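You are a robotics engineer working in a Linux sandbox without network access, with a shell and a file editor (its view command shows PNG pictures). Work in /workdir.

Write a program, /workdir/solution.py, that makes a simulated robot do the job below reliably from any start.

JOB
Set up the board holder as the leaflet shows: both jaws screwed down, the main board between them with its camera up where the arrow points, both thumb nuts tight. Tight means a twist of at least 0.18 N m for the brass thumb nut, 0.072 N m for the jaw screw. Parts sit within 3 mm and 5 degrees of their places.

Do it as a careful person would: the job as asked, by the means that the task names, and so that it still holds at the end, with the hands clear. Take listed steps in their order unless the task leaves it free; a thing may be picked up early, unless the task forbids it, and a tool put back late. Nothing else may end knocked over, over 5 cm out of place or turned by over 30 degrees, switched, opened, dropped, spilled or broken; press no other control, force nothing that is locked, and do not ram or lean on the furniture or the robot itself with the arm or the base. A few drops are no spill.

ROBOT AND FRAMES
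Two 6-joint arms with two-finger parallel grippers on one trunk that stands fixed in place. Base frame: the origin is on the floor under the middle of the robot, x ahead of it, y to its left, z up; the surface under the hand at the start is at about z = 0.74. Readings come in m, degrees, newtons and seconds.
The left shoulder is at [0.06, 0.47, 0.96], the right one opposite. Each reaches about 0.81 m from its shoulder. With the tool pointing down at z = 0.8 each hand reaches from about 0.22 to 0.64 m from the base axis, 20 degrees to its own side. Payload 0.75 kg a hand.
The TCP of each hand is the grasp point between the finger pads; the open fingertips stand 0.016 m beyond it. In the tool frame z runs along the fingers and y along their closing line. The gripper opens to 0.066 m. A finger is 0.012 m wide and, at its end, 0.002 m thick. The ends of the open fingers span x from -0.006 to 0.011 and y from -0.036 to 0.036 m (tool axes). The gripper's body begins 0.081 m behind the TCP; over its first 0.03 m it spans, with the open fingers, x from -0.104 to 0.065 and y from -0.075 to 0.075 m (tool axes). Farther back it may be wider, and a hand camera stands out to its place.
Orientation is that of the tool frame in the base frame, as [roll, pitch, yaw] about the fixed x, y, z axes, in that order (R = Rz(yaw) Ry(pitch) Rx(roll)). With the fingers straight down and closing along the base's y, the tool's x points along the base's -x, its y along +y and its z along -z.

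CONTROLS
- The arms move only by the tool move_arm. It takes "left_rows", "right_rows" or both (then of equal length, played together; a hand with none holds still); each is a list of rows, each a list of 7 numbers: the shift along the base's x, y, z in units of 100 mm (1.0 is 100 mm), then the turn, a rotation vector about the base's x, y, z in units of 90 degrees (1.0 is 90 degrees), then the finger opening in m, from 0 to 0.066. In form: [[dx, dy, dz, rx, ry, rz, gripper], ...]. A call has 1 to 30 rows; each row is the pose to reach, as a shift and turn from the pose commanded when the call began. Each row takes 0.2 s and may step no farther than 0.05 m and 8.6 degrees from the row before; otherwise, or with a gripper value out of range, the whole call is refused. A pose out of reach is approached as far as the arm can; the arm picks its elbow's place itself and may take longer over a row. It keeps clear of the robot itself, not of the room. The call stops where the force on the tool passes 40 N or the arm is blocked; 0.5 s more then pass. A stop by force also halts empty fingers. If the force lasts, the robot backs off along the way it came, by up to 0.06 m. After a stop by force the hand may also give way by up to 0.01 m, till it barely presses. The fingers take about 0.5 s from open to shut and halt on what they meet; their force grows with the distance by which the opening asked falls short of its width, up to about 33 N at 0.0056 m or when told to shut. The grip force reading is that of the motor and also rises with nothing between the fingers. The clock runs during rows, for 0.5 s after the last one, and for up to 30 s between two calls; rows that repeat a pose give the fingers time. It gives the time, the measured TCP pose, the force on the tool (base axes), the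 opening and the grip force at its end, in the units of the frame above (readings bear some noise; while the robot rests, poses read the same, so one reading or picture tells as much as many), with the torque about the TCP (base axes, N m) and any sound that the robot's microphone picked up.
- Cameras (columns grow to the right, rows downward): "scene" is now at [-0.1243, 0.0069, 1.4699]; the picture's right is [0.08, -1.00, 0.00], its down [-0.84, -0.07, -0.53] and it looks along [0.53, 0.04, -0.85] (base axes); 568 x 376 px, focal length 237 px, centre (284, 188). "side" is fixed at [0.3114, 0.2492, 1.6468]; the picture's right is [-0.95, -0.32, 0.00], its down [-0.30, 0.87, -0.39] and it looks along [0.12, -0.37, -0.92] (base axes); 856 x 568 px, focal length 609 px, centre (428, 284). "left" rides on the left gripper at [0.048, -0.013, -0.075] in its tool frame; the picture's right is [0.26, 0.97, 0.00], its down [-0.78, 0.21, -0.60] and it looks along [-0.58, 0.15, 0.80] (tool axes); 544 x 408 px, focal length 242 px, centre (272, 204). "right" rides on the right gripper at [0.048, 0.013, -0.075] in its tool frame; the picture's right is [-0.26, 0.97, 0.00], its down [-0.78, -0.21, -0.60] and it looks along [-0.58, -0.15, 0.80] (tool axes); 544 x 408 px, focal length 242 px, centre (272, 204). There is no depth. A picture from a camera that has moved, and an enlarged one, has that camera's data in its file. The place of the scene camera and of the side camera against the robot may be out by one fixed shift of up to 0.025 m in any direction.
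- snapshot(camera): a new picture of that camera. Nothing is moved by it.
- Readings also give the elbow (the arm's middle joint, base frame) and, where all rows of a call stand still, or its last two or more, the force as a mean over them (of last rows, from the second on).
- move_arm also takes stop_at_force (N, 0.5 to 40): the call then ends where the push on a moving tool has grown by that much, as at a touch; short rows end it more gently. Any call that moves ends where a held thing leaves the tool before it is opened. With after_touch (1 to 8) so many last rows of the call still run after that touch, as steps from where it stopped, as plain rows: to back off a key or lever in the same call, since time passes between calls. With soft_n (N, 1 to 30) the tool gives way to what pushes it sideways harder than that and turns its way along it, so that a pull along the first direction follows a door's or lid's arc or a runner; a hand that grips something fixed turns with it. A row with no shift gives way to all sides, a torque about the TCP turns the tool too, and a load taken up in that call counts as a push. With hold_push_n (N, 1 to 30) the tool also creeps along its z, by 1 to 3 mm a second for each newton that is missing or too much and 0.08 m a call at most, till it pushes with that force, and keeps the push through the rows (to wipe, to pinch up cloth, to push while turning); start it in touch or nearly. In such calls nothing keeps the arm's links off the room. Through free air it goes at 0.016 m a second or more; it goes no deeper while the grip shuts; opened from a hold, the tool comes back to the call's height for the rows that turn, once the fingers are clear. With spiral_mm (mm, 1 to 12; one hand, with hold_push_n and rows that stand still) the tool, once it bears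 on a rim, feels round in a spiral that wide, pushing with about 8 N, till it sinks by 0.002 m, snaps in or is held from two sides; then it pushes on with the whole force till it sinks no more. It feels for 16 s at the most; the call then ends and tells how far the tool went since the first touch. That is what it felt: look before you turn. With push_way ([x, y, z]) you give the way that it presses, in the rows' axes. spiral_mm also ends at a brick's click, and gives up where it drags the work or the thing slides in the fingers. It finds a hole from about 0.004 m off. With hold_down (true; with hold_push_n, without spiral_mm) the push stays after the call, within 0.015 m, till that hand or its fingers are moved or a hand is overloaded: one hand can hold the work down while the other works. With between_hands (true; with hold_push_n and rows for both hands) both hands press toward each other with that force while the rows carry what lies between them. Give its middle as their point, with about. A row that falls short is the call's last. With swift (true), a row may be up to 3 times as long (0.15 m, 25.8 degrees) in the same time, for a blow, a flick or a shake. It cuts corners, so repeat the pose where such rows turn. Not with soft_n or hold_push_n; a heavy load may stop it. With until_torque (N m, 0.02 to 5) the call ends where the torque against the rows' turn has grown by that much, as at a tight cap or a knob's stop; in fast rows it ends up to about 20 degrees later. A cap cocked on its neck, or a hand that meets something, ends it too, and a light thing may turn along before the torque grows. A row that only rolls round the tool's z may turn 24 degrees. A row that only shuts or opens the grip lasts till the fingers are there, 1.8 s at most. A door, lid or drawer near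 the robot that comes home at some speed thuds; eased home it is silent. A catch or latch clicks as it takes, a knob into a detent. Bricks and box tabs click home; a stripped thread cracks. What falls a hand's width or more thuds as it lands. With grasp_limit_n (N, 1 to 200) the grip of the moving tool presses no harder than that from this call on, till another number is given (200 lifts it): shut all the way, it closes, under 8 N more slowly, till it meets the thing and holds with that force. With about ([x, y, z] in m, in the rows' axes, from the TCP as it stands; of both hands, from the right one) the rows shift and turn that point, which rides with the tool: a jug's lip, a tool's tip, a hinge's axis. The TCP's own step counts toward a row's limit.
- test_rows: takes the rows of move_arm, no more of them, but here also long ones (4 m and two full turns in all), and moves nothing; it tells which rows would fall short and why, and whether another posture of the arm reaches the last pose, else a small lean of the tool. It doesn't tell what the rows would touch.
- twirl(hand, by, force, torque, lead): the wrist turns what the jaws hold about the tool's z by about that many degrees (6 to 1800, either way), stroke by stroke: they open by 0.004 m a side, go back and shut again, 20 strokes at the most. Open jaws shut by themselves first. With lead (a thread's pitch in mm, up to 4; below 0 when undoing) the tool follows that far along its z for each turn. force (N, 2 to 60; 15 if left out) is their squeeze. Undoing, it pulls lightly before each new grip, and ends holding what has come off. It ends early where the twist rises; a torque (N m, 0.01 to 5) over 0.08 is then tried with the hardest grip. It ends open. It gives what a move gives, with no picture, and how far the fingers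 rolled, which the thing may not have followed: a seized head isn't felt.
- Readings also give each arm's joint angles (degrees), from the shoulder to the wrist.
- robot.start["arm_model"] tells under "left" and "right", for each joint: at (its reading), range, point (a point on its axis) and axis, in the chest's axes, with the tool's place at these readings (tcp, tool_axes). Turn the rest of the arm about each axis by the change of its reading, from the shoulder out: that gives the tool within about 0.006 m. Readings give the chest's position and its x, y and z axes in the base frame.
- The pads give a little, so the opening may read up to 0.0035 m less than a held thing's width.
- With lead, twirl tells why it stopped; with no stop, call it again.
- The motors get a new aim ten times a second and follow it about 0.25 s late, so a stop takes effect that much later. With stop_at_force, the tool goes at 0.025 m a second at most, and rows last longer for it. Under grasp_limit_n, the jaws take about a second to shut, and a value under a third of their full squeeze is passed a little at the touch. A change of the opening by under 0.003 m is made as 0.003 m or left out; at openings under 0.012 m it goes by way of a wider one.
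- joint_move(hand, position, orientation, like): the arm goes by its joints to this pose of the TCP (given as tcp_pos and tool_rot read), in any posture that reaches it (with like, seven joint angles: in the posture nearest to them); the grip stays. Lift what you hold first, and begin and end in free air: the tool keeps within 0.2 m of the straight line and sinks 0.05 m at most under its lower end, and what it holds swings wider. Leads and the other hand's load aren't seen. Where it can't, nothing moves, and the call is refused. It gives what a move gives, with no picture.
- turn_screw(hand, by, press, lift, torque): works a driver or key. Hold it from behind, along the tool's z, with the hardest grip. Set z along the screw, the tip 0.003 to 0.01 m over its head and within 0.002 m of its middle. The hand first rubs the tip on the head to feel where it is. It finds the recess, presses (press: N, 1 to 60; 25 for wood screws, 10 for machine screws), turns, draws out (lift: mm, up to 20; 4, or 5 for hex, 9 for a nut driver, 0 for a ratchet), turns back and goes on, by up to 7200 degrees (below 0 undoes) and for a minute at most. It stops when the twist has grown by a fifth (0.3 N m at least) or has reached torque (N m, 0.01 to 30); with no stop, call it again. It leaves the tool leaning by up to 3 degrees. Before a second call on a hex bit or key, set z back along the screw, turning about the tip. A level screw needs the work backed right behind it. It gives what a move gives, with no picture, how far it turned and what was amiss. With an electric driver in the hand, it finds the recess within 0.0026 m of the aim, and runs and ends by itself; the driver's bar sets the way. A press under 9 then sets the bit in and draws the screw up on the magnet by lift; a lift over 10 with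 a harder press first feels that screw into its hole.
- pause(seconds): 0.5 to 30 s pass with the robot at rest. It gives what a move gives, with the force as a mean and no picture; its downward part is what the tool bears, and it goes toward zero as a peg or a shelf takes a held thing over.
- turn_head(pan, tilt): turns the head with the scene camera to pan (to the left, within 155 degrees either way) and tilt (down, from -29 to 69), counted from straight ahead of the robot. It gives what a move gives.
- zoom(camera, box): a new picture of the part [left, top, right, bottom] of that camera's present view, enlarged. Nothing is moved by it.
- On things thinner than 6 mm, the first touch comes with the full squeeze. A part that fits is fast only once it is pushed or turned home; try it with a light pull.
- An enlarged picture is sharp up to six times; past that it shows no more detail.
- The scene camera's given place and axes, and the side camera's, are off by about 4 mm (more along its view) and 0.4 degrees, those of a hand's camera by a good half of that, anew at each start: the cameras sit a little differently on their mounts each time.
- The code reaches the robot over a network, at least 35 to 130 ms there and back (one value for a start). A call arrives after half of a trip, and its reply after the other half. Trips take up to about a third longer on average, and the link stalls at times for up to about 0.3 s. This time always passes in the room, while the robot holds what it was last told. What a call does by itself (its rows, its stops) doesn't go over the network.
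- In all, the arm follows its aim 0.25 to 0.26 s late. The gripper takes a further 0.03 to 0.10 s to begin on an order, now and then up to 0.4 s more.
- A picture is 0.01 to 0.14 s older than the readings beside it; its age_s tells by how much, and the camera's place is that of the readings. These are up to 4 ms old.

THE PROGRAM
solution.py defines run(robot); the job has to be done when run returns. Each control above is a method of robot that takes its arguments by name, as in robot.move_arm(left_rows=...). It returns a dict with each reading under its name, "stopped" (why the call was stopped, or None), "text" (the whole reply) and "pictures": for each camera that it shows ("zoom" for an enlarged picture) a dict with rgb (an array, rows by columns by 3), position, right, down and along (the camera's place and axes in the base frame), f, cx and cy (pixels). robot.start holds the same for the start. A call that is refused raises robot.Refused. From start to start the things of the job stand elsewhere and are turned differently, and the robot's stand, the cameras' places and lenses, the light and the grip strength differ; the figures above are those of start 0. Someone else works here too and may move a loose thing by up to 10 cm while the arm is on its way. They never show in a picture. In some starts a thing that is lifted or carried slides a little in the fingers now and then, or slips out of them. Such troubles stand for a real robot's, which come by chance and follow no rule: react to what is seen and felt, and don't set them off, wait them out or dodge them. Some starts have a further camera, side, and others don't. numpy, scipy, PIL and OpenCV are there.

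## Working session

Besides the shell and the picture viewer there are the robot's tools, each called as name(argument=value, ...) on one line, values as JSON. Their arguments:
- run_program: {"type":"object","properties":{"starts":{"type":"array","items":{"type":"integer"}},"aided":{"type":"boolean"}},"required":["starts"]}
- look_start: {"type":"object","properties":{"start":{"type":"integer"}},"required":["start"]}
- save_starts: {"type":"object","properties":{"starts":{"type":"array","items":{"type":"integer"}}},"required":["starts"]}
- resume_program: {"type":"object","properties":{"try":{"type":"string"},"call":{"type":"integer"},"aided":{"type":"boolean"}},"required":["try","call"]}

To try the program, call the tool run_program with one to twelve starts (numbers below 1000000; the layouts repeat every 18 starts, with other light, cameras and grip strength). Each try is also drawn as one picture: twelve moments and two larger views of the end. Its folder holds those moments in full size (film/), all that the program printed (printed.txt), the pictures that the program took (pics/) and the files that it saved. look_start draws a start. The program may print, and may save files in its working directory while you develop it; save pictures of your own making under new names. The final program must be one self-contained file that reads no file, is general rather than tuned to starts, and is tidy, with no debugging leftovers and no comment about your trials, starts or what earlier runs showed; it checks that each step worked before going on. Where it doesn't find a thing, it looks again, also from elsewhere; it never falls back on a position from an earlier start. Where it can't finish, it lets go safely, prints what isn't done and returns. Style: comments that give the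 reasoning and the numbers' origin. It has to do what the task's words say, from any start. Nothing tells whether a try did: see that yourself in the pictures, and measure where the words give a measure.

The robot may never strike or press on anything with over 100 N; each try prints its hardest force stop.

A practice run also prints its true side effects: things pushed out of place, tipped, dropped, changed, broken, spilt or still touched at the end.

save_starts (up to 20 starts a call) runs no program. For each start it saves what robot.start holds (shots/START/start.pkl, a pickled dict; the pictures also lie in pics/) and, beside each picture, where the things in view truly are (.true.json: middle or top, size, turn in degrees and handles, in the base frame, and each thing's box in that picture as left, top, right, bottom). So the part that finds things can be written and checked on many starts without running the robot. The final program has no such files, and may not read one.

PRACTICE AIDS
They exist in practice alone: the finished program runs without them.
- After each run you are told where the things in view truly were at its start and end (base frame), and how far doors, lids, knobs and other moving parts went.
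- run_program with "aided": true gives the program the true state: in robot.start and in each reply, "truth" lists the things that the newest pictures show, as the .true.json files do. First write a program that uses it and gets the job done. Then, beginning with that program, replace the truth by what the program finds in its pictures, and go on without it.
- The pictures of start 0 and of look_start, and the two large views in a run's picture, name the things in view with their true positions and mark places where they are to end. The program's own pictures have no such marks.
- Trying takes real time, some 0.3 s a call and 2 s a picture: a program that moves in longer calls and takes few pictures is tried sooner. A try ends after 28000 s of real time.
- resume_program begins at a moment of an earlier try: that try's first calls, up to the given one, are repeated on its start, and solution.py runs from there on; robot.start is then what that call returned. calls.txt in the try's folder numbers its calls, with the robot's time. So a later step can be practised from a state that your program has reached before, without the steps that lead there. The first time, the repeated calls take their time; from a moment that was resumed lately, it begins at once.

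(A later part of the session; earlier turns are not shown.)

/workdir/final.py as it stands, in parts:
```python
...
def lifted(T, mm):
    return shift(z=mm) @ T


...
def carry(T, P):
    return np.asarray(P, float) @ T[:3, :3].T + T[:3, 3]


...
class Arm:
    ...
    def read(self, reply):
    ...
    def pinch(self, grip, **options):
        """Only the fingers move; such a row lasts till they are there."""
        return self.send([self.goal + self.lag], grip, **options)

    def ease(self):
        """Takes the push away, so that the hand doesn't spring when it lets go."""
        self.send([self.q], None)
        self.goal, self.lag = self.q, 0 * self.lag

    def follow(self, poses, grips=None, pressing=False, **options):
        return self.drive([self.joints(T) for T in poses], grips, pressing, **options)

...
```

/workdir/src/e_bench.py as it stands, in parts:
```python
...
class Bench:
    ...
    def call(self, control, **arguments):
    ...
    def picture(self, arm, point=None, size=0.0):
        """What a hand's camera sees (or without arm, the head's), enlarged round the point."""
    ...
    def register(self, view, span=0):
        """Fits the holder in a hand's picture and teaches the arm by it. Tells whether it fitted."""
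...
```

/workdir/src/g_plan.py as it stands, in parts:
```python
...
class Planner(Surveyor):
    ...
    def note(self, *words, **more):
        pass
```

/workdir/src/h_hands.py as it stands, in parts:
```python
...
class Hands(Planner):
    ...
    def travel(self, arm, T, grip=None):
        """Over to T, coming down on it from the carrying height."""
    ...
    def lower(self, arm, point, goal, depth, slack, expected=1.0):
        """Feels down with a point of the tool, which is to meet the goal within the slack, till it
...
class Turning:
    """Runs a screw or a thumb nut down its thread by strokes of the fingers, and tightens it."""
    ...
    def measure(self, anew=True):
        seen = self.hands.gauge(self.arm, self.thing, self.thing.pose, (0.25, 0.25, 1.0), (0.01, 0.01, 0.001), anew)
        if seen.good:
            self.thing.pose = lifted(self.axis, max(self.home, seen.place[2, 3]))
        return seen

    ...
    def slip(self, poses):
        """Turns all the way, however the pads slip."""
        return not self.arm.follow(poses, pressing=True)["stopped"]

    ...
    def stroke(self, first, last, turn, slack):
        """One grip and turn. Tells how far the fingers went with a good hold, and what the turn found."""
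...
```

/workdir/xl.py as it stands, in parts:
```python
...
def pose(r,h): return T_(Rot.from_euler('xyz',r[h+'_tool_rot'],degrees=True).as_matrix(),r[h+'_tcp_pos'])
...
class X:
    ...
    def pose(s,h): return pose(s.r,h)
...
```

View /tmp/a.png

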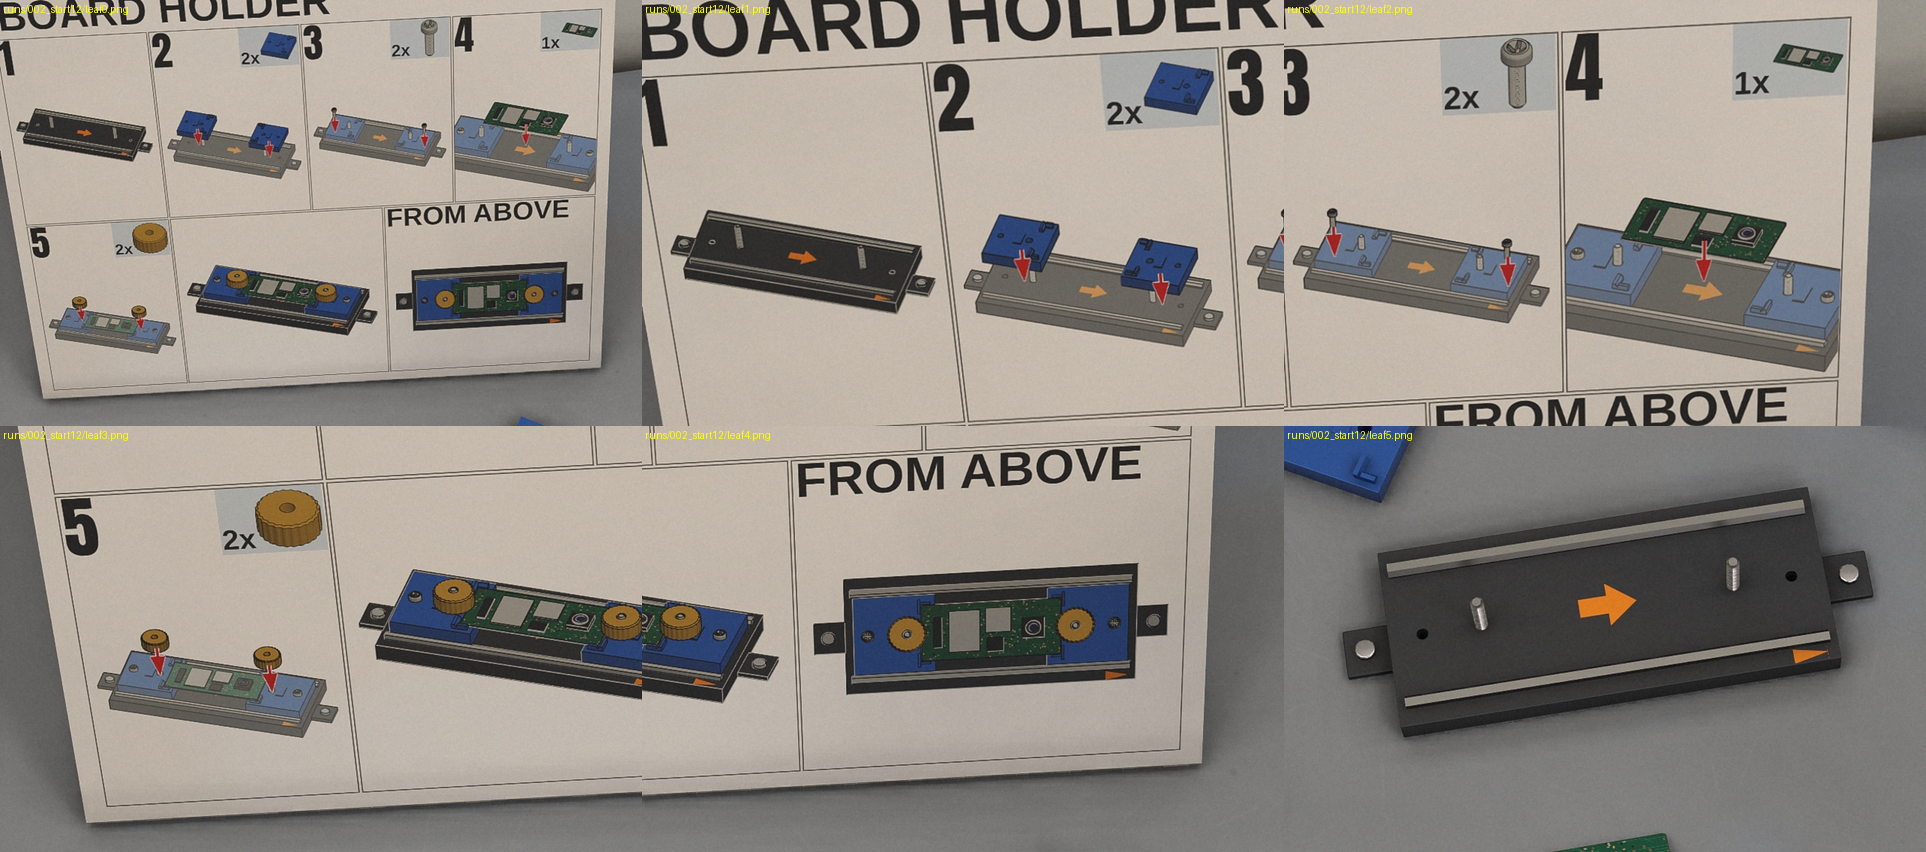

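```bash
cd /workdir; cat > tools/twist.py <<'E'
import sys,re,numpy as np
for R in sys.argv[1:]:
    cur=None;out=[]
    def flush():
        if cur and cur['care']:
            run=np.array(cur['run'][:-3]);care=np.array(cur['care'][-7:])
            out.append('%s free %.3f(%d) last %.3f+-%.3f w%.1f'%(cur['n'],run.mean(),len(run),care.mean(),care.std()/2.5,np.mean(cur['w'][-7:])))
    for l in open(R+'/log.txt'):
        w=l.split()
        if len(w)>2 and w[1]=='==' and w[2]=='tighten':
            flush();cur=dict(n=w[3],run=[],care=[],w=[]) if w[3]=='screw' else None
        elif cur and len(w)>2 and w[1]=='stroke' and float(w[3])>10:
            cur['care' if w[2]=='True' else 'run'].append(float(w[-2]));cur['w'].append(float(w[-3]))
    flush();print(R[5:],' | '.join(out))
E
python tools/twist.py runs/068_start* runs/070_start*
```

```text
068_start39 screw free 0.044(19) last 0.081+-0.009 w7.8 | screw free 0.078(15) last 0.061+-0.009 w7.7
068_start44 screw free 0.003(9) last 0.194+-0.024 w7.6 | screw free 0.040(10) last 0.107+-0.004 w7.6
068_start83 screw free 0.034(17) last -0.033+-0.014 w7.3 | screw free 0.093(31) last 0.144+-0.011 w7.5
068_start86 screw free 0.021(12) last 0.053+-0.005 w7.5
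070_start18 screw free -0.007(9) last 0.096+-0.007 w7.4 | screw free 0.008(12) last 0.094+-0.007 w7.5
070_start23 screw free 0.084(15) last 0.073+-0.010 w7.9 | screw free 0.053(12) last 0.089+-0.009 w7.7
070_start40 screw free -0.010(7) last 0.044+-0.009 w7.4 | screw free 0.064(21) last 0.097+-0.009 w7.6
070_start86 screw free 0.045(17) last 0.111+-0.005 w7.5 | screw free 0.043(27) last 0.094+-0.007 w7.7
```

```bash
cd /workdir; cat > probe.py <<'E'
def probe(job,*args):
    screw=[t for t in job.fitted if t.shape is SCREW][-1]
    T=Turning(job,screw);screw.pose=lifted(T.axis,T.home);arm=T.arm;arm.opening=T.opening
    middle,half=(T.first+T.last)/2,rad(20);a,b=middle+half,middle-half
    job.travel(arm,T.at(a,22),T.opening);T.measure();screw.pose=lifted(T.axis,T.home);arm.go(T.at(a,10),T.at(a,6))
    def tz(): return float(np.array(LAST[arm.side+'_wrist_torque'])@arm.told[:3,2])
    def yaw():
        job.picture(arm)
        s=[t for t in TRUTH if 'jaw screw' in str(t.get('name'))]
        s=min(s,key=lambda t:norm(np.array(t['middle'][:2])*1000-screw.pose[:2,3]))
        return [v for k,v in s.items() if 'turn' in k][0]
    def stepwise(poses):
        out=[]
        for p in poses: arm.follow([p],pressing=True);out.append(tz())
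        rest=[(job.call('pause',seconds=.5),tz())[1] for _ in range(4)]
        job.note('TZ',np.array(out),np.array(rest),'mean %.3f'%np.mean(out[2:]+rest),'grip',arm.width,arm.squeeze)
    job.note('YAW',yaw())
    for k in range(3):
        stepwise([T.at(h,5) for h in np.linspace(a,b,7)[1:]]);arm.follow([T.at(h,5) for h in np.linspace(b,a,7)])
    for k in range(5):
        T.stroke(a,b,stepwise,.8);job.note('YAW',yaw())
    for lim in (.05,.08,.11,.15,.2,.05,.08,.11,.15,.2):
        def f(poses):
            r=arm.follow(poses,pressing=True,until_torque=lim);job.note('LIM',lim,str(r['stopped'])[:60],tz())
        T.stroke(a,b,f,.8);job.note('YAW',yaw())
E
ls runs/070_start18/ck*mount* runs/068_start83/ck*mount*; echo /workdir/runs/070_start18/ck475_mount.pkl > resume.txt
```

```text
runs/068_start83/ck1276_mount.pkl
runs/068_start83/ck1334_mount.pkl
runs/068_start83/ck195_mount.pkl
runs/068_start83/ck2004_mount.pkl
runs/068_start83/ck23_mount.pkl
runs/068_start83/ck258_mount.pkl
runs/068_start83/ck703_mount.pkl
runs/070_start18/ck1012_mount.pkl
runs/070_start18/ck1349_mount.pkl
runs/070_start18/ck175_mount.pkl
runs/070_start18/ck18_mount.pkl
runs/070_start18/ck475_mount.pkl
runs/070_start18/ck91_mount.pkl
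runs/070_start18/ck931_mount.pkl
```

resume_program(try="070_start18", call=475, aided=true)

```text
start 18: the program ran to its end; ended at 584 s after 5 calls; force stops 0; side effects: none; picture: runs/071_start18/film.png
truly, at the start (base frame, m): blue holder jaw middle [0.502, 0.169, 0.748], turned 127.0 degrees; blue holder jaw middle [0.485, -0.204, 0.748], turned 13.0 degrees; green main board middle [0.334, 0.076, 0.742], turned -103.0 degrees; jaw screw middle [0.42, 0.205, 0.755], turned -90.0 degrees; jaw screw middle [0.42, 0.169, 0.755], turned -90.0 degrees; brass thumb nut middle [0.412, -0.186, 0.746], turned -58.0 degrees; brass thumb nut middle [0.444, -0.312, 0.746], turned 1.0 degrees; stubby screwdriver middle [0.328, 0.217, 0.756], turned -102.0 degrees; leaflet middle [0.748, -0.065, 0.873], turned -100.0 degrees
truly, at the end (base frame, m): blue holder jaw middle [0.485, 0.042, 0.762], turned 89.0 degrees; blue holder jaw middle [0.485, -0.097, 0.762], turned -90.0 degrees; green main board middle [0.334, 0.076, 0.742], turned -103.0 degrees; jaw screw middle [0.485, -0.115, 0.759], turned 36.0 degrees; jaw screw middle [0.42, 0.169, 0.755], turned -90.0 degrees; brass thumb nut middle [0.412, -0.186, 0.746], turned -58.0 degrees; brass thumb nut middle [0.444, -0.312, 0.746], turned 1.0 degrees; leaflet middle [0.748, -0.065, 0.873], turned -100.0 degrees; stubby screwdriver middle [0.328, 0.217, 0.756], turned -102.0 degrees
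Traceback (most recent call last):
  File "<string>", line 50, in run
  File "<string>", line 17, in probe
  File "<string>", line 10, in yaw
  File "<string>", line 10, in <lambda>
KeyError: 'middle'
```

```bash
cd /workdir; R=$(ls -d runs/* | tail -1); grep -v " step\| reg " $R/log.txt | cut -c1-170
```

```text
c475 sweep 1.73 right [10.0 170.0 -10.0]
c478 gauge 0.91 [-0.13 -0.14 0.67 0.22 -0.05 0.00] #1
Traceback (most recent call last):
  File "<string>", line 50, in run
  File "<string>", line 17, in probe
  File "<string>", line 10, in yaw
  File "<string>", line 10, in <lambda>
KeyError: 'middle'
end t=583/425
```

```bash
cd /workdir; f=$(ls shots/0/*.true.json shots/0/pics/*.true.json 2>/dev/null | head -1); python -c "
import json;d=json.load(open('$f'));print(str(d)[:500])"
```

```text
{'time_s': 0.0, 'things': [{'name': 'blue holder jaw', 'centre': [0.502, 0.169, 0.748], 'size': [0.058, 0.06, 0.016], 'yaw': 127.0, 'tilt': 0, 'foot_top_z': [0.74, 0.756], 'box': [258, 213, 295, 245]}, {'name': 'blue holder jaw', 'centre': [0.485, -0.204, 0.748], 'size': [0.058, 0.06, 0.016], 'yaw': 13.0, 'tilt': 0, 'foot_top_z': [0.74, 0.756]}, {'name': 'green main board', 'centre': [0.334, 0.076, 0.742], 'size': [0.1, 0.044, 0.004], 'yaw': -103.0, 'tilt': 0, 'foot_top_z': [0.74, 0.744], 'box':
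```

```bash
cd /workdir; sed -i "s/t\['middle'\]/t['centre']/; s/return \[v for k,v in s.items() if 'turn' in k\]\[0\]/return s['yaw']/" probe.py
```

```text
(no output)
```

resume_program(try="070_start18", call=475, aided=true)

```text
start 18: the program ran to its end; ended at 838 s after 246 calls; force stops 0; side effects: bh jaw1 is still touched; picture: runs/072_start18/film.png
truly, at the start (base frame, m): blue holder jaw middle [0.502, 0.169, 0.748], turned 127.0 degrees; blue holder jaw middle [0.485, -0.204, 0.748], turned 13.0 degrees; green main board middle [0.334, 0.076, 0.742], turned -103.0 degrees; jaw screw middle [0.42, 0.205, 0.755], turned -90.0 degrees; jaw screw middle [0.42, 0.169, 0.755], turned -90.0 degrees; brass thumb nut middle [0.412, -0.186, 0.746], turned -58.0 degrees; brass thumb nut middle [0.444, -0.312, 0.746], turned 1.0 degrees; stubby screwdriver middle [0.328, 0.217, 0.756], turned -102.0 degrees; leaflet middle [0.748, -0.065, 0.873], turned -100.0 degrees
truly, at the end (base frame, m): blue holder jaw middle [0.485, 0.042, 0.762], turned 89.0 degrees; blue holder jaw middle [0.485, -0.097, 0.762], turned -90.0 degrees; green main board middle [0.334, 0.076, 0.742], turned -103.0 degrees; jaw screw middle [0.485, -0.115, 0.759], turned 32.0 degrees; jaw screw middle [0.42, 0.169, 0.755], turned -90.0 degrees; brass thumb nut middle [0.412, -0.186, 0.746], turned -58.0 degrees; brass thumb nut middle [0.444, -0.312, 0.746], turned 1.0 degrees; leaflet middle [0.748, -0.065, 0.873], turned -100.0 degrees; stubby screwdriver middle [0.328, 0.217, 0.756], turned -102.0 degrees
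```

```bash
cd /workdir; R=$(ls -d runs/* | tail -1); grep -v " step\| reg " $R/log.txt | cut -c1-170
```

```text
c475 sweep 1.73 right [10.0 170.0 -10.0]
c478 gauge 0.91 [-0.01 0.04 0.00 0.16 0.09 0.00] #1
c480 YAW 36.00
c490 TZ [0.1 0.0 0.0 0.8 4.9 4.1] [0.04 0.01 0.05 0.01] mean 0.037 grip 21.30 0.10
c501 TZ [0.0 0.0 0.0 3.3 3.0 4.1] [0.05 0.02 0.06 0.02] mean 0.042 grip 21.30 0.00
c512 TZ [0.0 0.0 0.0 -0.2 2.2 4.3] [0.04 0.04 0.05 0.02] mean 0.036 grip 21.30 0.10
c531 TZ [-0.0 -0.0 -0.0 0.1 2.4 -1.7] [0.00 -0.00 -0.03 0.01] mean -0.005 grip 7.50 33.20
c531 stroke True 39.32 [0.82 -0.87 0.81] 7.50 0.02 None
c535 YAW 35.00
c549 TZ [-0.07 -0.02 -0.00 -0.21 0.77 -0.33] [0.03 -0.03 -0.01 0.03] mean 0.003 grip 7.50 33.20
c549 stroke True 39.76 [0.5 -1.1 0.6] 7.50 0.00 None
c553 YAW 35.00
c568 TZ [-0.0 -0.1 -0.1 -1.7 3.0 -0.8] [0.01 0.01 -0.01 0.03] mean -0.002 grip 7.50 32.80
c568 stroke True 39.76 [0.2 -1.6 0.5] 7.50 0.00 None
c572 YAW 34.00
c591 TZ [-0.0 -0.1 -0.0 2.4 1.7 0.9] [0.03 0.02 -0.04 0.03] mean 0.013 grip 7.50 32.70
c591 stroke True 39.64 [1.4 -1.2 0.5] 7.50 -0.01 None
c595 YAW 34.00
c617 TZ [0.0 -0.1 -0.0 2.5 1.5 1.2] [-0.02 0.00 0.04 0.01] mean 0.016 grip 7.50 33.50
c617 stroke True 39.90 [0.02 0.28 0.67] 7.50 0.03 None
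c621 YAW 34.00
c630 LIM 0.05 None -0.03
c630 stroke True 39.36 [-0.49 -0.85 0.64] 7.50 0.02 None
c634 YAW 33.00
c638 LIM 0.08 None -0.00
c638 stroke True 39.70 [-0.1 -1.5 0.6] 7.50 0.03 None
c642 YAW 33.00
c647 LIM 0.11 None -0.02
c647 stroke True 39.52 [0.5 -1.2 0.4] 7.50 0.05 None
c651 YAW 33.00
c653 LIM 0.15 None 0.00
c653 stroke True 39.82 [-0.53 -0.84 0.52] 7.50 0.03 None
c657 YAW 33.00
c662 LIM 0.20 None -0.00
c662 stroke True 39.68 [0.33 -0.72 0.53] 7.50 0.03 None
c666 YAW 33.00
c672 LIM 0.05 None -0.00
c672 stroke True 39.28 [-0.85 -0.82 0.76] 7.50 0.03 None
c676 YAW 32.00
c684 LIM 0.08 stopped in row 5 (right hand): the torque grew by the amount -0.05
c684 stroke True 17.23 [-0.30 -0.54 0.65] 7.50 0.00 None
c688 YAW 32.00
c694 LIM 0.11 None 0.00
c694 stroke True 39.22 [0.4 -1.2 0.5] 7.50 0.01 None
c698 YAW 32.00
c707 LIM 0.15 None 0.01
c707 stroke True 39.28 [0.52 -0.84 0.76] 7.50 0.02 None
c711 YAW 32.00
c717 LIM 0.20 None 0.03
c717 stroke True 39.06 [0.8 -0.8 0.9] 7.50 0.00 None
c721 YAW 32.00
end t=837/227
```

```bash
cd /workdir; for d in runs/0[0-5]*; do n=$(wc -l < $d/calls.txt 2>/dev/null); t=$(cut -d' ' -f4 $d/calls.txt | sort | uniq -c | grep -E "twirl|turn_screw|pause" | tr -s ' \n' ' '); echo "${d#runs/} $n $t $(head -c 70 $d/printed.txt | head -1)"; done | cut -c1-130 | head -90
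```

```text
002_start12 15  ['Refused', '__class__', '__delattr__', '__dict__', '__dir__', '__doc_
003_start6 76  2 pause  arrive 6.2 [-4.4  2.7 -0.2  0.4 -0.2 -0.1] [ 0.31 -0.89  1.74 -0.45 -0
004_start6 73  
004_start9 73  
005_start6 154  
006_start3 22  Traceback (most recent call last):
006_start6 22  Traceback (most recent call last):
007_start3 62  
008_start3 114  
009_start3 122  fast mean [-0.8  -0.24  2.62 -0.5   0.42 -0.44] sd [0.57 0.81 0.75 0.0
010_start10 148  
010_start28 148  
010_start46 148  
011_start3 109  [[1.66 1.04 1.85 0.22 0.26 0.32]
012_start3 221  4 pause  42.06492781639099 92.4
013_start3 178  2 pause  [ 0.14 -0.89 -0.5   0.16 -0.01 -0.46]
014_start1 3  Traceback (most recent call last):
015_start1 45  6 twirl  eye 0.9672131147540983 [-1.17  0.09  1.46  0.18  0.08  0.17]
016_start15 288  
016_start3 288  
017_start1 63  eye 0.9918032786885246 [-1.8   0.57  0.45 -0.08  0.3  -0.09]
018_start1 69  eye 0.9918032786885246 [-1.79  0.56  0.48 -0.08  0.29 -0.09]
019_start1 217  eye 0.9918032786885246 [-1.79  0.56  0.48 -0.08  0.29 -0.09]
020_start1 238  eye 0.9672131147540983 [-1.79  0.56  0.49 -0.08  0.29 -0.09]
020_start19 203  eye 0.9836065573770492 [-4.34 -1.88  4.92  0.02  0.21 -0.2 ]
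021_start19 318  18 pause 1 twirl  0.0074 33.1 [0.39, 0.0165, 0.7834] [53.7, 56.5, 0.0, 51.6, 0.8, 74.0, 
022_start19 285  16 pause  0.02 2 [(0.04, 39, 0.03, False)] [-82.0]
023_start19 245  loosen [(0.03, True, [-82.0]), (0.05, True, [-82.0]), (0.07, True, [-8
024_start2 209  eye 0.9754098360655737 [-0.78 -3.03  0.17 -0.15  0.27  0.18]
024_start9 19  eye 0.7049180327868853 [-2.23  1.71  0.4   0.35  0.58 -0.81]
025_start2 117  4 pause  eye 0.9754098360655737 [-0.78 -3.03  0.17 -0.15  0.27  0.18]
025_start9 112  3 pause  eye 0.6967213114754098 [-2.12  1.52 -0.18  0.4   0.62 -0.87]
026_start2 274  167.4 [-179.8, 4.0, 59.2]
027_start21 14  
027_start22 14  
027_start24 14  
027_start25 14  
027_start29 14  
027_start32 14  
027_start35 14  
027_start46 14  
027_start48 14  
027_start51 14  
028_start26   ive(self.route(arm, frame(posture(0, 0), (300, arm.sign * 400, 980))))
029_start26 36  ^^^^^^^^^^^^^^^^^^^^^^^^^^^^^^
030_start26 236  The screw: it isn't where it was.
031_start19 136  
031_start21 136  
031_start26 136  
032_start26 180  8 pause  zero         mean [ 0.11 -0.05  0.05] sd [0.08 0.05 0.19 0.03 0.03 0. 
033_start26 552  -45 0 wrist 0.7>0.50 n9 z9.3|-3.9:0.62 ; 1.0>0.14 n3 z4.9|-2.9:1.60 ; 
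034_start26 31  4 0.3 [-0.04 -0.08  0.52  0.11 -0.24 -0.05] [47.1, 48.0, 0.0, 46.2, 0.
035_start26 94  37 pause  
036_start26 503  
037_start25 1372  The screw: the fingers didn't get hold of it.
037_start26 176  The screw: it doesn't sit in the fingers as it should.
038_start25 168      Job(robot).work()
039_start25 187  skip 50
040_start25 427  <string>", line 23, in probe
041_start25 453  The screw: a pose is out of the left arm's reach.
042_start25 495  g>", line 37, in g
043_start25 538  The screw: a pose is out of the left arm's reach.
044_start25 556  [{'name': 'blue holder jaw', 'centre': [0.535, -0.009, 0.762], 'size':
045_start25 945  
046_start25 924  1 pause  
047_start19 1081  
047_start26 683  The screw: it isn't to be seen in its place.
047_start28 211  The screw: a pose is out of the left arm's reach.
047_start30 710  The jaw: it slipped out of the fingers.
048_start26 279  
049_start26 216  
050_start26 281  
051_start26 132  
052_start26 249  
053_start26 95  
054_start26 280  75 pause  
055_start26 382  
056_start28 268  Traceback (most recent call last):
057_start30 237  The jaw: it sits askew.
058_start11 221  The jaw: it can't be set down as it sits in the fingers.
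058_start14 68  The jaw: no hand can take it there.
058_start15 2110  The jaw: the fingers didn't get hold of it.
058_start16 2047  The thumb nut: it can't be felt to be tight.
059_start14 68  The jaw: no hand can take it there.bash: runs/028_start26/calls.txt: No such file or directory
cut: runs/028_start26/calls.txt: No such file or directory
```

```bash
cd /workdir; for r in 021_start19 022_start19 023_start19; do echo "## $r"; cut -c1-420 runs/$r/printed.txt | head -24; done; for r in 054_start26 055_start26; do echo "## $r"; grep -v " step\| reg " runs/$r/log.txt | cut -c1-200 | head -24; done
```

```text
## 021_start19
0.0074 33.1 [0.39, 0.0165, 0.7834] [53.7, 56.5, 0.0, 51.6, 0.8, 74.0, 85.2]
tighten torque 0.097 0.028 lag [ -1.2  -3.3  -5.2  -7.4 -11.1 -17.2 -25.3 -37.5 -59. ] 33.0
pause 1 [0.03, 0.0, 0.03, -0.02, 0.01]
pause 5 [0.03, 0.0, 0.02, -0.02, 0.06]
pause 10 [0.06, 0.01, 0.03, -0.02, 0.01]
rows [0.05, 0.0, 0.02, 0.03, 0.02]
free - torque 0.032 0.027 lag [ -2.   -3.6  -5.6  -7.7 -11.7 -17.7 -25.5 -37.4 -59.6] 0.1
free + torque -0.065 0.037 lag [ 1.3  3.2  5.3  7.4 11.9 17.2 25.7 37.2 59.2] 0.1
 allow a turn about the tool's z of: [220.0, -120.0]
chest position: [-0.0002, -0.0001, 0.9601]
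chest axes: [[1.0, 0.0, 0.0], [0.0, 1.0, 0.0], [0.0, 0.0, 1.0]]
head pan, tilt: [-23.1, 65.3]
stopped in row 12 (left hand): the torque grew by the amount asked; the commanded pose is now the measured one
, 0.01]
right_wrist_torque: [0.0, -0.01, 0.0]
right_gripper_width: 0.066
right_grasp_force: 0.1
right_joint angles: [16.2, -19.8, 0.0, 125.1, -0.1, 73.9, 16.3]
right_elbow: [0.0159, -0.4831, 1.2621]
chest position: [-0.0002, -0.0001, 0.9601]
chest axes: [[1.0, 0.0, 0.0], [0.0, 1.0, 0.0], [0.0, 0.0, 1.0]]
head pan, tilt: [-23.1, 65.3]
fingers rolled: 8.0
strokes: 1
## 022_start19
0.02 2 [(0.04, 39, 0.03, False)] [-82.0]
0.02 8 [(0.04, 39, 0.02, False)] [-82.0]
0 2 [(0.04, 3, -0.03, True), (0.06, 4, -0.03, True), (0.08, 5, -0.06, True), (0.1, 8, -0.03, True), (0.13, 38, 0.1, False), (0.17, 39, 0.07, False), (0.22, 38, 0.07, False)] [-84.0]
0 8 [(0.04, 3, -0.1, True), (0.06, 5, -0.01, True), (0.08, 11, -0.05, True), (0.1, 7, -0.06, True), (0.13, 32, 0.04, True), (0.17, 39, -0.01, False), (0.22, 39, -0.01, False)] [-83.0]
## 023_start19
loosen [(0.03, True, [-82.0]), (0.05, True, [-82.0]), (0.07, True, [-82.0]), (0.09, True, [-82.0]), (0.11, True, [-81.0]), (0.13, False, [-72.0])]
[-22.0]
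0.02 True [-71.0] [0.389, 0.0168, 0.7835] 100.0 0.0074
0.02 True [-73.0] [0.389, 0.0167, 0.7835] 98.1 0.0074
0.03 True [-74.0] [0.3891, 0.0166, 0.7834] 95.8 0.0074
0.04 True [-76.0] [0.3892, 0.0165, 0.7833] 93.5 0.0074
0.05 True [-77.0] [0.3893, 0.0164, 0.7833] 91.4 0.0074
0.06 True [-78.0] [0.3892, 0.0164, 0.7834] 91.1 0.0074
0.07 True [-79.0] [0.3892, 0.0163, 0.7833] 89.3 0.0074
0.08 True [-79.0] [0.3894, 0.0163, 0.7833] 87.1 0.0074
0.09 True [-80.0] [0.3895, 0.0161, 0.7833] 84.4 0.0074
0.1 True [-80.0] [0.3896, 0.016, 0.7834] 82.5 0.0074
0.11 False [-82.0] [0.3893, 0.0146, 0.7835] 53.6 0.0074
0.12 False [-84.0] [0.3887, 0.0136, 0.7831] 24.1 0.0074
0.13 False [-84.0] [0.3872, 0.0133, 0.7832] -5.5 0.0074
0.14 False [-86.0] [0.3866, 0.0135, 0.7831] -35.6 0.0076
## 054_start26
end t=307/77
## 055_start26
c177 == put right [439.1 -159.9 753.0] t=0/0
c182 held 0.83 60 [-0.1 -0.5 0.0 -1.4 0.1 -0.1] #1
c182 guide 1.00 [0.05 -0.42 -0.69 0.05 0.02 -0.01]
c185 held 0.91 77 [-0.08 -0.02 -0.29 0.71 -0.15 0.03] #2
c185 guide 1.00 [0.10 -0.27 -0.48 -0.04 -0.13 0.10]
c201 stop [0.32 0.19 -0.11]
c202 held 0.87 68 [0.34 0.66 0.31 0.89 -0.41 -0.03] #3
c202 guide 0.89 [0.22 0.12 -0.06 0.00 0.07 -0.03]
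c202 caught? [1.1 1.3 -0.3]
c205 held 0.86 73 [-0.25 -0.51 -0.21 -0.83 0.36 0.03] #4
c205 guide 0.99 [0.15 -0.50 -0.65 -0.04 -0.14 0.08]
c213 stop [0.1 0.4 -3.7]
c214 held 0.85 63 [0.4 0.7 0.3 1.0 -0.5 -0.1] #5
c214 guide 0.94 [0.17 0.23 -0.08 -0.03 0.11 0.04]
c214 caught? [0.7 0.7 -3.9]
c216 down [0.6 1.0 -7.9] 12.80
c216 CYCLE 39 (h-105 l26)
c221 == put right [439.1 -159.9 753.0] t=233/38
c224 held 0.89 77 [-1.0 -2.4 0.2 -6.9 2.9 0.1] #6
c224 guide 0.98 [0.60 0.72 -0.49 0.04 0.07 -0.16]
c227 held 0.91 79 [0.00 0.09 0.06 0.06 0.07 0.03] #7
c227 guide 0.99 [0.8 1.1 -0.2 0.0 -0.1 -0.1]
c242 stop [0.9 -0.1 0.0]
c243 held 0.90 72 [0.21 0.34 0.17 0.50 -0.32 -0.04] #8
```

```bash
cd /workdir; cat > probe.py <<'E'
def probe(job,*args):
    screw=[t for t in job.fitted if t.shape is SCREW][-1]
    T=Turning(job,screw);screw.pose=lifted(T.axis,T.home);arm=T.arm;arm.opening=T.opening
    middle,half=(T.first+T.last)/2,rad(20);a,b=middle+half,middle-half
    job.travel(arm,T.at(a,22),T.opening);T.measure();screw.pose=lifted(T.axis,T.home);arm.go(T.at(a,10),T.at(a,6))
    def tz(): return float(np.array(LAST[arm.side+'_wrist_torque'])@arm.told[:3,2])
    def yaw():
        job.register(job.picture(arm))
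        s=[t for t in TRUTH if 'jaw screw' in str(t.get('name'))]
        s=min(s,key=lambda t:norm(np.array(t['centre'][:2])*1000-screw.pose[:2,3]))
        return s['yaw']
    def undo(poses): arm.follow([T.at(h,-1) for h in np.linspace(a,a+rad(30),5)[1:]],pressing=True)
    job.note('YAW',yaw())
    for rep in range(2):
        y0=yaw()
        for k in range(5):
            T.stroke(a,b,undo,.8);y=yaw();job.note('UNDO',y)
            if abs(y-y0)>15: break
        screw.pose=lifted(T.axis,T.home)
        for lim in (3,8,16,200):
            arm.pinch(T.opening,grasp_limit_n=lim);ys=[]
            def f(poses): T.slip(poses);ys.append('(%.1f %.1f)'%(arm.width,arm.squeeze))
            for k in range(3 if lim<100 else 7): T.stroke(a,b,f,.8);ys.append(yaw())
            job.note('GRIP',lim,*ys)
E
```

```text
(no output)
```

resume_program(try="070_start18", call=475, aided=true)

```text
start 18: the program ran to its end; ended at 1030 s after 423 calls; force stops 0; side effects: bh jaw1 is still touched; picture: runs/073_start18/film.png
truly, at the start (base frame, m): blue holder jaw middle [0.502, 0.169, 0.748], turned 127.0 degrees; blue holder jaw middle [0.485, -0.204, 0.748], turned 13.0 degrees; green main board middle [0.334, 0.076, 0.742], turned -103.0 degrees; jaw screw middle [0.42, 0.205, 0.755], turned -90.0 degrees; jaw screw middle [0.42, 0.169, 0.755], turned -90.0 degrees; brass thumb nut middle [0.412, -0.186, 0.746], turned -58.0 degrees; brass thumb nut middle [0.444, -0.312, 0.746], turned 1.0 degrees; stubby screwdriver middle [0.328, 0.217, 0.756], turned -102.0 degrees; leaflet middle [0.748, -0.065, 0.873], turned -100.0 degrees
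truly, at the end (base frame, m): blue holder jaw middle [0.485, 0.042, 0.762], turned 89.0 degrees; blue holder jaw middle [0.485, -0.096, 0.762], turned -90.0 degrees; green main board middle [0.334, 0.076, 0.742], turned -103.0 degrees; jaw screw middle [0.485, -0.115, 0.759], turned 36.0 degrees; jaw screw middle [0.42, 0.169, 0.755], turned -90.0 degrees; brass thumb nut middle [0.412, -0.186, 0.746], turned -58.0 degrees; brass thumb nut middle [0.444, -0.312, 0.746], turned 1.0 degrees; leaflet middle [0.748, -0.065, 0.873], turned -100.0 degrees; stubby screwdriver middle [0.328, 0.217, 0.756], turned -102.0 degrees
```

```bash
cd /workdir; R=$(ls -d runs/* | tail -1); grep -v " step\| reg \|stroke" $R/log.txt | cut -c1-220
```

```text
c475 sweep 1.73 right [10.0 170.0 -10.0]
c478 gauge 0.92 [0.06 0.08 0.72 0.08 0.24 0.00] #1
c480 YAW 36.00
c492 UNDO 61.00
c540 GRIP 3 (7.7 14.6) 46.00 (7.7 16.8) 45.00 (8.6 4.4) 45.00
c586 GRIP 8 (7.9 11.0) 45.00 (7.7 16.1) 45.00 (7.7 21.9) 42.00
c616 GRIP 16 (7.5 24.0) 41.00 (7.5 24.4) 41.00 (7.5 23.4) 40.00
c698 GRIP 200 (7.5 32.8) 38.00 (7.5 33.1) 37.00 (7.5 33.7) 37.00 (7.5 32.9) 37.00 (7.5 32.5) 36.00 (7.5 33.0) 36.00 (7.5 33.0) 36.00
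c709 UNDO 36.00
c721 UNDO 60.00
c764 GRIP 3 (7.7 17.3) 45.00 (8.8 3.1) 45.00 (7.7 19.4) 44.00
c793 GRIP 8 (7.7 15.7) 44.00 (7.9 11.6) 44.00 (7.7 18.4) 44.00
c823 GRIP 16 (7.7 19.0) 43.00 (7.7 21.3) 42.00 (7.5 24.0) 41.00
c898 GRIP 200 (7.5 33.4) 38.00 (7.5 33.5) 37.00 (7.5 32.9) 37.00 (7.5 33.7) 37.00 (7.5 33.1) 36.00 (7.5 33.2) 36.00 (7.5 32.8) 36.00
end t=1029/414
```

```bash
cd /workdir; cat > probe.py <<'E'
def probe(job,*args):
    screw=[t for t in job.fitted if t.shape is SCREW][-1]
    T=Turning(job,screw);screw.pose=lifted(T.axis,T.home);arm=T.arm;arm.opening=T.opening
    middle,half=(T.first+T.last)/2,rad(20);a,b=middle+half,middle-half
    job.travel(arm,T.at(a,22),T.opening);T.measure();screw.pose=lifted(T.axis,T.home);arm.go(T.at(a,10),T.at(a,6))
    def tz(): return float(np.array(LAST[arm.side+'_wrist_torque'])@arm.told[:3,2])
    def yaw():
        job.register(job.picture(arm))
        s=[t for t in TRUTH if 'jaw screw' in str(t.get('name'))]
        s=min(s,key=lambda t:norm(np.array(t['centre'][:2])*1000-screw.pose[:2,3]))
        return s['yaw']
    def undo(poses): arm.follow([T.at(h,-1) for h in np.linspace(a,a+rad(30),5)[1:]],pressing=True)
    def roll(n,step,**o):
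        z=arm.told[:3,2]
        r=job.call('move_arm',**{arm.side+'_rows':[[0,0,0,*(z*step*(k+1)/90),0] for k in range(n)]},**o)
        arm.commanded=arm.told[:3,:3] if r['stopped'] else exp(z*rad(step*n))@arm.commanded
        arm.goal=arm.q if r['stopped'] else np.r_[arm.goal[:5],arm.q[5]]
        if r['stopped']: arm.lag=0*arm.lag
        return r
    y0=yaw()
    for k in range(5):
        T.stroke(a,b,undo,.8);y=yaw();job.note('UNDO',y)
        if abs(y-y0)>15: break
    screw.pose=lifted(T.axis,T.home)
    for lim in (.02,.03,.04,.05,.06,.07,.08,.09,.10,.12,.14):
        def f(poses):
            q=arm.q[5];r=roll(30,1.0,until_torque=lim);f.o=(bool(r['stopped']),deg(arm.q[5]-q),tz())
        T.stroke(a,b,f,.8);job.note('LIM',lim,*f.o,yaw())
    for step in (2,8,23,23,23,23):
        def f(poses): roll(int(70/step) if step>2 else 30,step)
        T.stroke(a,b,f,.8);job.note('SPEED',step,yaw())
E
```

```text
(no output)
```

resume_program(try="070_start18", call=475, aided=true)

```text
start 18: the program ran to its end; ended at 913 s after 253 calls; force stops 0; side effects: bh jaw1 is still touched; picture: runs/074_start18/film.png
truly, at the start (base frame, m): blue holder jaw middle [0.502, 0.169, 0.748], turned 127.0 degrees; blue holder jaw middle [0.485, -0.204, 0.748], turned 13.0 degrees; green main board middle [0.334, 0.076, 0.742], turned -103.0 degrees; jaw screw middle [0.42, 0.205, 0.755], turned -90.0 degrees; jaw screw middle [0.42, 0.169, 0.755], turned -90.0 degrees; brass thumb nut middle [0.412, -0.186, 0.746], turned -58.0 degrees; brass thumb nut middle [0.444, -0.312, 0.746], turned 1.0 degrees; stubby screwdriver middle [0.328, 0.217, 0.756], turned -102.0 degrees; leaflet middle [0.748, -0.065, 0.873], turned -100.0 degrees
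truly, at the end (base frame, m): blue holder jaw middle [0.485, 0.042, 0.762], turned 89.0 degrees; blue holder jaw middle [0.485, -0.097, 0.762], turned -90.0 degrees; green main board middle [0.334, 0.076, 0.742], turned -103.0 degrees; jaw screw middle [0.485, -0.115, 0.759], turned 27.0 degrees; jaw screw middle [0.42, 0.169, 0.755], turned -90.0 degrees; brass thumb nut middle [0.412, -0.186, 0.746], turned -58.0 degrees; brass thumb nut middle [0.444, -0.312, 0.746], turned 1.0 degrees; leaflet middle [0.748, -0.065, 0.873], turned -100.0 degrees; stubby screwdriver middle [0.328, 0.217, 0.756], turned -102.0 degrees
```

```bash
cd /workdir; R=$(ls -d runs/* | tail -1); grep -v " step\| reg \|stroke" $R/log.txt | cut -c1-220
```

```text
c475 sweep 1.73 right [10.0 170.0 -10.0]
c478 gauge 0.91 [0.01 -0.15 0.82 0.21 -0.00 0.00] #1
c492 UNDO 61.00
c501 LIM 0.02 False 29.98 -0.02 45.00
c517 LIM 0.03 True 5.95 -0.02 40.00
c527 LIM 0.04 False 30.27 -0.01 37.00
c541 LIM 0.05 False 30.16 -0.09 35.00
c560 LIM 0.06 True 17.03 0.01 34.00
c570 LIM 0.07 False 30.08 -0.05 32.00
c586 LIM 0.08 False 29.35 -0.11 31.00
c607 LIM 0.09 False 29.73 -0.03 29.00
c617 LIM 0.10 False 29.88 -0.01 29.00
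c638 LIM 0.12 False 29.22 -0.08 28.00
c648 LIM 0.14 False 30.12 -0.13 27.00
c658 SPEED 2 27.00
c668 SPEED 8 27.00
c677 SPEED 23 27.00
c696 STOP stopped in row 3 (right hand): the held thing left the tool; the commanded pose is now the measured one
c700 SPEED 23 27.00
c712 STOP stopped in row 1 (right hand): the held thing left the tool; the commanded pose is now the measured one
c715 SPEED 23 27.00
c725 STOP stopped in row 1 (right hand): the held thing left the tool; the commanded pose is now the measured one
c728 SPEED 23 27.00
end t=912/314
```

```bash
cd /workdir; cat > probe.py <<'E'
def probe(job,*args):
    screw=[t for t in job.fitted if t.shape is SCREW][-1]
    T=Turning(job,screw);screw.pose=lifted(T.axis,T.home);arm=T.arm;arm.opening=T.opening
    middle,half=(T.first+T.last)/2,rad(20);a,b=middle+half,middle-half
    job.travel(arm,T.at(a,22),T.opening);T.measure();screw.pose=lifted(T.axis,T.home);arm.go(T.at(a,10),T.at(a,6))
    goal=carry(T.at(a),TIP)
    for grip in (0,0,None,0,None):
        job.lower(arm,TIP,goal,-.6,.8)
        if grip is not None: arm.pinch(0)
        arm.ease();out=[];z0=carry(arm.pose,TIP)[2]
        for k in range(24):
            r=arm.step(TIP,2.0);z=carry(arm.pose,TIP)[2]-z0
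            out.append('%.1f:%.0f'%(z,r[arm.side+'_ft_force'][2])+('w%.1f'%arm.width if grip==0 and k%4==0 else ''))
            if r['stopped'] or z>(6 if grip==0 else 12): break
        job.note('PULL',grip,' '.join(out))
        arm.ease();arm.pinch(T.opening);arm.go(T.at(a,14),T.at(a,6));job.register(job.picture(arm))
E
```

```text
(no output)
```

resume_program(try="070_start18", call=475)

```text
start 18: the program ran to its end; ended at 697 s after 138 calls; force stops 1, the hardest at 40 N; side effects: bh jaw1 is still touched; picture: runs/075_start18/film.png
truly, at the start (base frame, m): blue holder jaw middle [0.502, 0.169, 0.748], turned 127.0 degrees; blue holder jaw middle [0.485, -0.204, 0.748], turned 13.0 degrees; green main board middle [0.334, 0.076, 0.742], turned -103.0 degrees; jaw screw middle [0.42, 0.205, 0.755], turned -90.0 degrees; jaw screw middle [0.42, 0.169, 0.755], turned -90.0 degrees; brass thumb nut middle [0.412, -0.186, 0.746], turned -58.0 degrees; brass thumb nut middle [0.444, -0.312, 0.746], turned 1.0 degrees; stubby screwdriver middle [0.328, 0.217, 0.756], turned -102.0 degrees; leaflet middle [0.748, -0.065, 0.873], turned -100.0 degrees
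truly, at the end (base frame, m): blue holder jaw middle [0.485, 0.042, 0.762], turned 89.0 degrees; blue holder jaw middle [0.485, -0.097, 0.762], turned -90.0 degrees; green main board middle [0.334, 0.076, 0.742], turned -103.0 degrees; jaw screw middle [0.485, -0.115, 0.759], turned 36.0 degrees; jaw screw middle [0.42, 0.169, 0.755], turned -90.0 degrees; brass thumb nut middle [0.412, -0.186, 0.746], turned -58.0 degrees; brass thumb nut middle [0.444, -0.312, 0.746], turned 1.0 degrees; leaflet middle [0.748, -0.065, 0.873], turned -100.0 degrees; stubby screwdriver middle [0.328, 0.217, 0.756], turned -102.0 degrees
```

```bash
cd /workdir; R=$(ls -d runs/* | tail -1); grep -v " step\| reg \|stroke" $R/log.txt | cut -c1-320
```

```text
c475 sweep 1.73 right [10.0 170.0 -10.0]
c478 gauge 0.91 [-0.04 -0.20 0.41 0.31 -0.03 0.00] #1
c507 STOP stopped in row 1 (right hand): the force on the tool passed its limit at 40 N (the readings are from after the stop); the commanded pose is now the measured one
c507 PULL 0 0.1:-8w7.5 0.2:-12 0.3:-14 0.3:-16 0.3:-13w7.5 0.4:-18 0.5:-20 0.5:-18 0.5:-15w7.5 0.6:-22 0.7:-25 0.7:-22 0.8:-24w7.5 0.8:-26 0.8:-23 1.0:-28 1.2:-31w7.5 0.8:-1
c533 STOP stopped in row 1 (right hand): the held thing left the tool; the commanded pose is now the measured one
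c533 PULL 0 0.1:-7w7.5 0.2:-11 0.2:-11 0.3:-14 0.4:-17w7.5 0.4:-15 0.4:-18 0.5:-21 0.5:-19w7.5 0.8:-22 0.9:-22 1.0:-27 1.1:-21w7.5 1.1:-24 1.2:-26 1.3:-24 1.5:-27w7.5 1.7:-27 35.0:-1
c549 PULL None 2.0:-6 3.7:-6 5.2:-5 5.5:-6 6.6:-5 9.0:-6 13.4:-5
c580 PULL 0 0.2:-11w7.5 0.3:-14 0.3:-10 0.4:-13 0.4:-16w7.5 0.5:-18 0.5:-16 0.6:-21 0.8:-19w7.5 0.8:-18 0.8:-20 0.9:-24 1.0:-22w7.5 1.0:-21 0.8:-4 0.8:-4 0.8:-7w7.5 0.8:-8 0.8:-8 0.9:-11 0.9:-10w7.5 1.0:-10 1.1:-17 1.1:-16
c609 PULL None 0.1:19 0.2:18 0.2:17 0.3:14 0.4:11 0.4:10 0.4:9 0.4:7 0.6:6 0.5:5 0.4:2 0.7:2 0.7:-0 0.8:-0 0.9:-3 0.9:-5 1.1:-4 1.1:-4 2.5:-6 5.5:-5 6.7:-6 8.8:-5 10.3:-5 12.5:-6
end t=697/91
```

```bash
cd /workdir; rm -f probe.py; for R in runs/0[4-7]*; do [ -f $R/log.txt ] && awk -v r=${R#runs/} '$2=="grip" && $NF>5 {s+=$NF;n++} END{if(n>1) printf "%s:%.1f ", substr(r,10), s/n}' $R/log.txt; done; echo
```

```text
19:32.9 26:33.0 28:31.9 30:31.7 30:31.9 11:32.8 15:32.4 16:30.0 11:33.0 14:33.1 16:30.0 4:33.0 29:33.0 32:21.1 34:33.0 35:29.5 37:30.4 47:33.1 50:27.9 53:33.1 38:33.1 42:24.1 65:32.0 68:21.2 39:19.8 44:33.1 83:33.0 86:33.2 18:32.8 23:24.1 40:32.9 86:32.8 
```

```bash
cd /workdir; cat > tools/screwlab.py <<'E'
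screw=[t for t in job.fitted if t.shape is SCREW][-1]
T=Turning(job,screw);screw.pose=lifted(T.axis,T.home);arm=T.arm;arm.opening=T.opening
middle,half=(T.first+T.last)/2,rad(20);a,b=middle+half,middle-half
job.travel(arm,T.at(a,22),T.opening);T.measure();screw.pose=lifted(T.axis,T.home);arm.go(T.at(a,10),T.at(a,6))
def tz(): return float(np.array(LAST[arm.side+'_wrist_torque'])@arm.told[:3,2])
def yaw():
    job.register(job.picture(arm))
    s=[t for t in TRUTH if 'jaw screw' in str(t.get('name'))]
    s=min(s,key=lambda t:norm(np.array(t['centre'][:2])*1000-screw.pose[:2,3]))
    return int(s['yaw'])
def undo(poses): arm.follow([T.at(h,-1) for h in np.linspace(a,a+rad(30),5)[1:]],pressing=True)
def slow(poses): arm.follow([T.at(h,-1) for h in np.linspace(a,b,30)[1:]],pressing=True)
def series(name,f,n,until=None):
    ys=[yaw()]
    for k in range(n):
        T.stroke(a,b,f,.8);screw.pose=lifted(T.axis,T.home);ys.append(yaw())
        if until and abs(ys[-1]-ys[0])>until: break
    job.note('SERIES',name,*ys)
def pull(grip):
    job.lower(arm,TIP,carry(T.at(a),TIP),-.6,.8)
    if grip: arm.pinch(0)
    arm.ease();out=[];z0=carry(arm.pose,TIP)[2]
    for k in range(20):
        r=arm.step(TIP,2.0);z=carry(arm.pose,TIP)[2]-z0
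        out.append('%.1f:%.0f'%(z,r[arm.side+'_ft_force'][2]))
        if r['stopped'] or z>(4 if grip else 12): break
    job.note('PULL',grip,' '.join(out))
    arm.ease();arm.pinch(T.opening);arm.go(T.at(a,14),T.at(a,6));job.register(job.picture(arm))
E
cat > probe.py <<'E'
def probe(job_,*args):
    globals()['job']=job_
    exec(open('/workdir/tools/screwlab.py').read(),globals())
    series('undo',undo,4,15)
    series('fast',T.slip,5)
    series('slow',slow,16)
    series('undo',undo,5,15)
    pull(False);pull(True);pull(True)
E
echo /workdir/runs/068_start39/ck478_mount.pkl > resume.txt
```

```text
(no output)
```

resume_program(try="068_start39", call=478, aided=true)

```text
start 39: the program ran to its end; ended at 1041 s after 353 calls; force stops 0; side effects: bh jaw1 is still touched; picture: runs/076_start39/film.png
truly, at the start (base frame, m): blue holder jaw middle [0.68, 0.22, 0.748], turned -173.0 degrees; blue holder jaw middle [0.567, -0.173, 0.748], turned 8.0 degrees; green main board middle [0.34, 0.035, 0.742], turned -87.0 degrees; jaw screw middle [0.47, 0.255, 0.755], turned -90.0 degrees; jaw screw middle [0.47, 0.219, 0.755], turned -90.0 degrees; brass thumb nut middle [0.384, -0.058, 0.746], turned 87.0 degrees; brass thumb nut middle [0.331, -0.143, 0.746], turned -77.0 degrees; stubby screwdriver middle [0.359, 0.159, 0.756], turned -71.0 degrees
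truly, at the end (base frame, m): blue holder jaw middle [0.535, 0.091, 0.762], turned 90.0 degrees; blue holder jaw middle [0.535, -0.046, 0.762], turned -89.0 degrees; green main board middle [0.34, 0.035, 0.742], turned -87.0 degrees; jaw screw middle [0.535, -0.065, 0.759], turned 49.0 degrees; jaw screw middle [0.47, 0.219, 0.755], turned -90.0 degrees; brass thumb nut middle [0.384, -0.058, 0.746], turned 87.0 degrees; brass thumb nut middle [0.331, -0.143, 0.746], turned -77.0 degrees; leaflet middle [0.758, -0.103, 0.873], turned -93.0 degrees; stubby screwdriver middle [0.359, 0.159, 0.756], turned -71.0 degrees
```

```bash
cd /workdir; R=$(ls -d runs/* | tail -1); grep -v " step\| reg \|stroke" $R/log.txt | cut -c1-320
```

```text
c478 sweep 3.32 right [20.0 90.0 -10.0]
c482 gauge 0.89 [0.03 0.11 0.60 -0.08 0.09 -0.00] #1
c513 SERIES undo 51 52 55 85
c567 SERIES fast 85 53 53 53 53 52
c730 SERIES slow 52 52 51 51 50 50 50 49 49 49 49 48 48 48 48 48 48
c789 SERIES undo 48 48 48 48 48 49
c802 PULL False 0.3:-5 1.2:-6 2.3:-7 2.6:-7 4.7:-6 7.5:-5 9.0:-7 11.1:-6 12.5:-7
c818 STOP stopped in row 1 (right hand): the held thing left the tool; the commanded pose is now the measured one
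c818 PULL True 0.5:-10 0.6:-11 0.6:-10 0.6:-11 0.8:-14 11.7:-0
c827 STOP stopped in row 1 (right hand): the held thing left the tool; the commanded pose is now the measured one
c827 PULL True 0.2:-8 0.4:-7 5.8:-0
end t=1040/775
```

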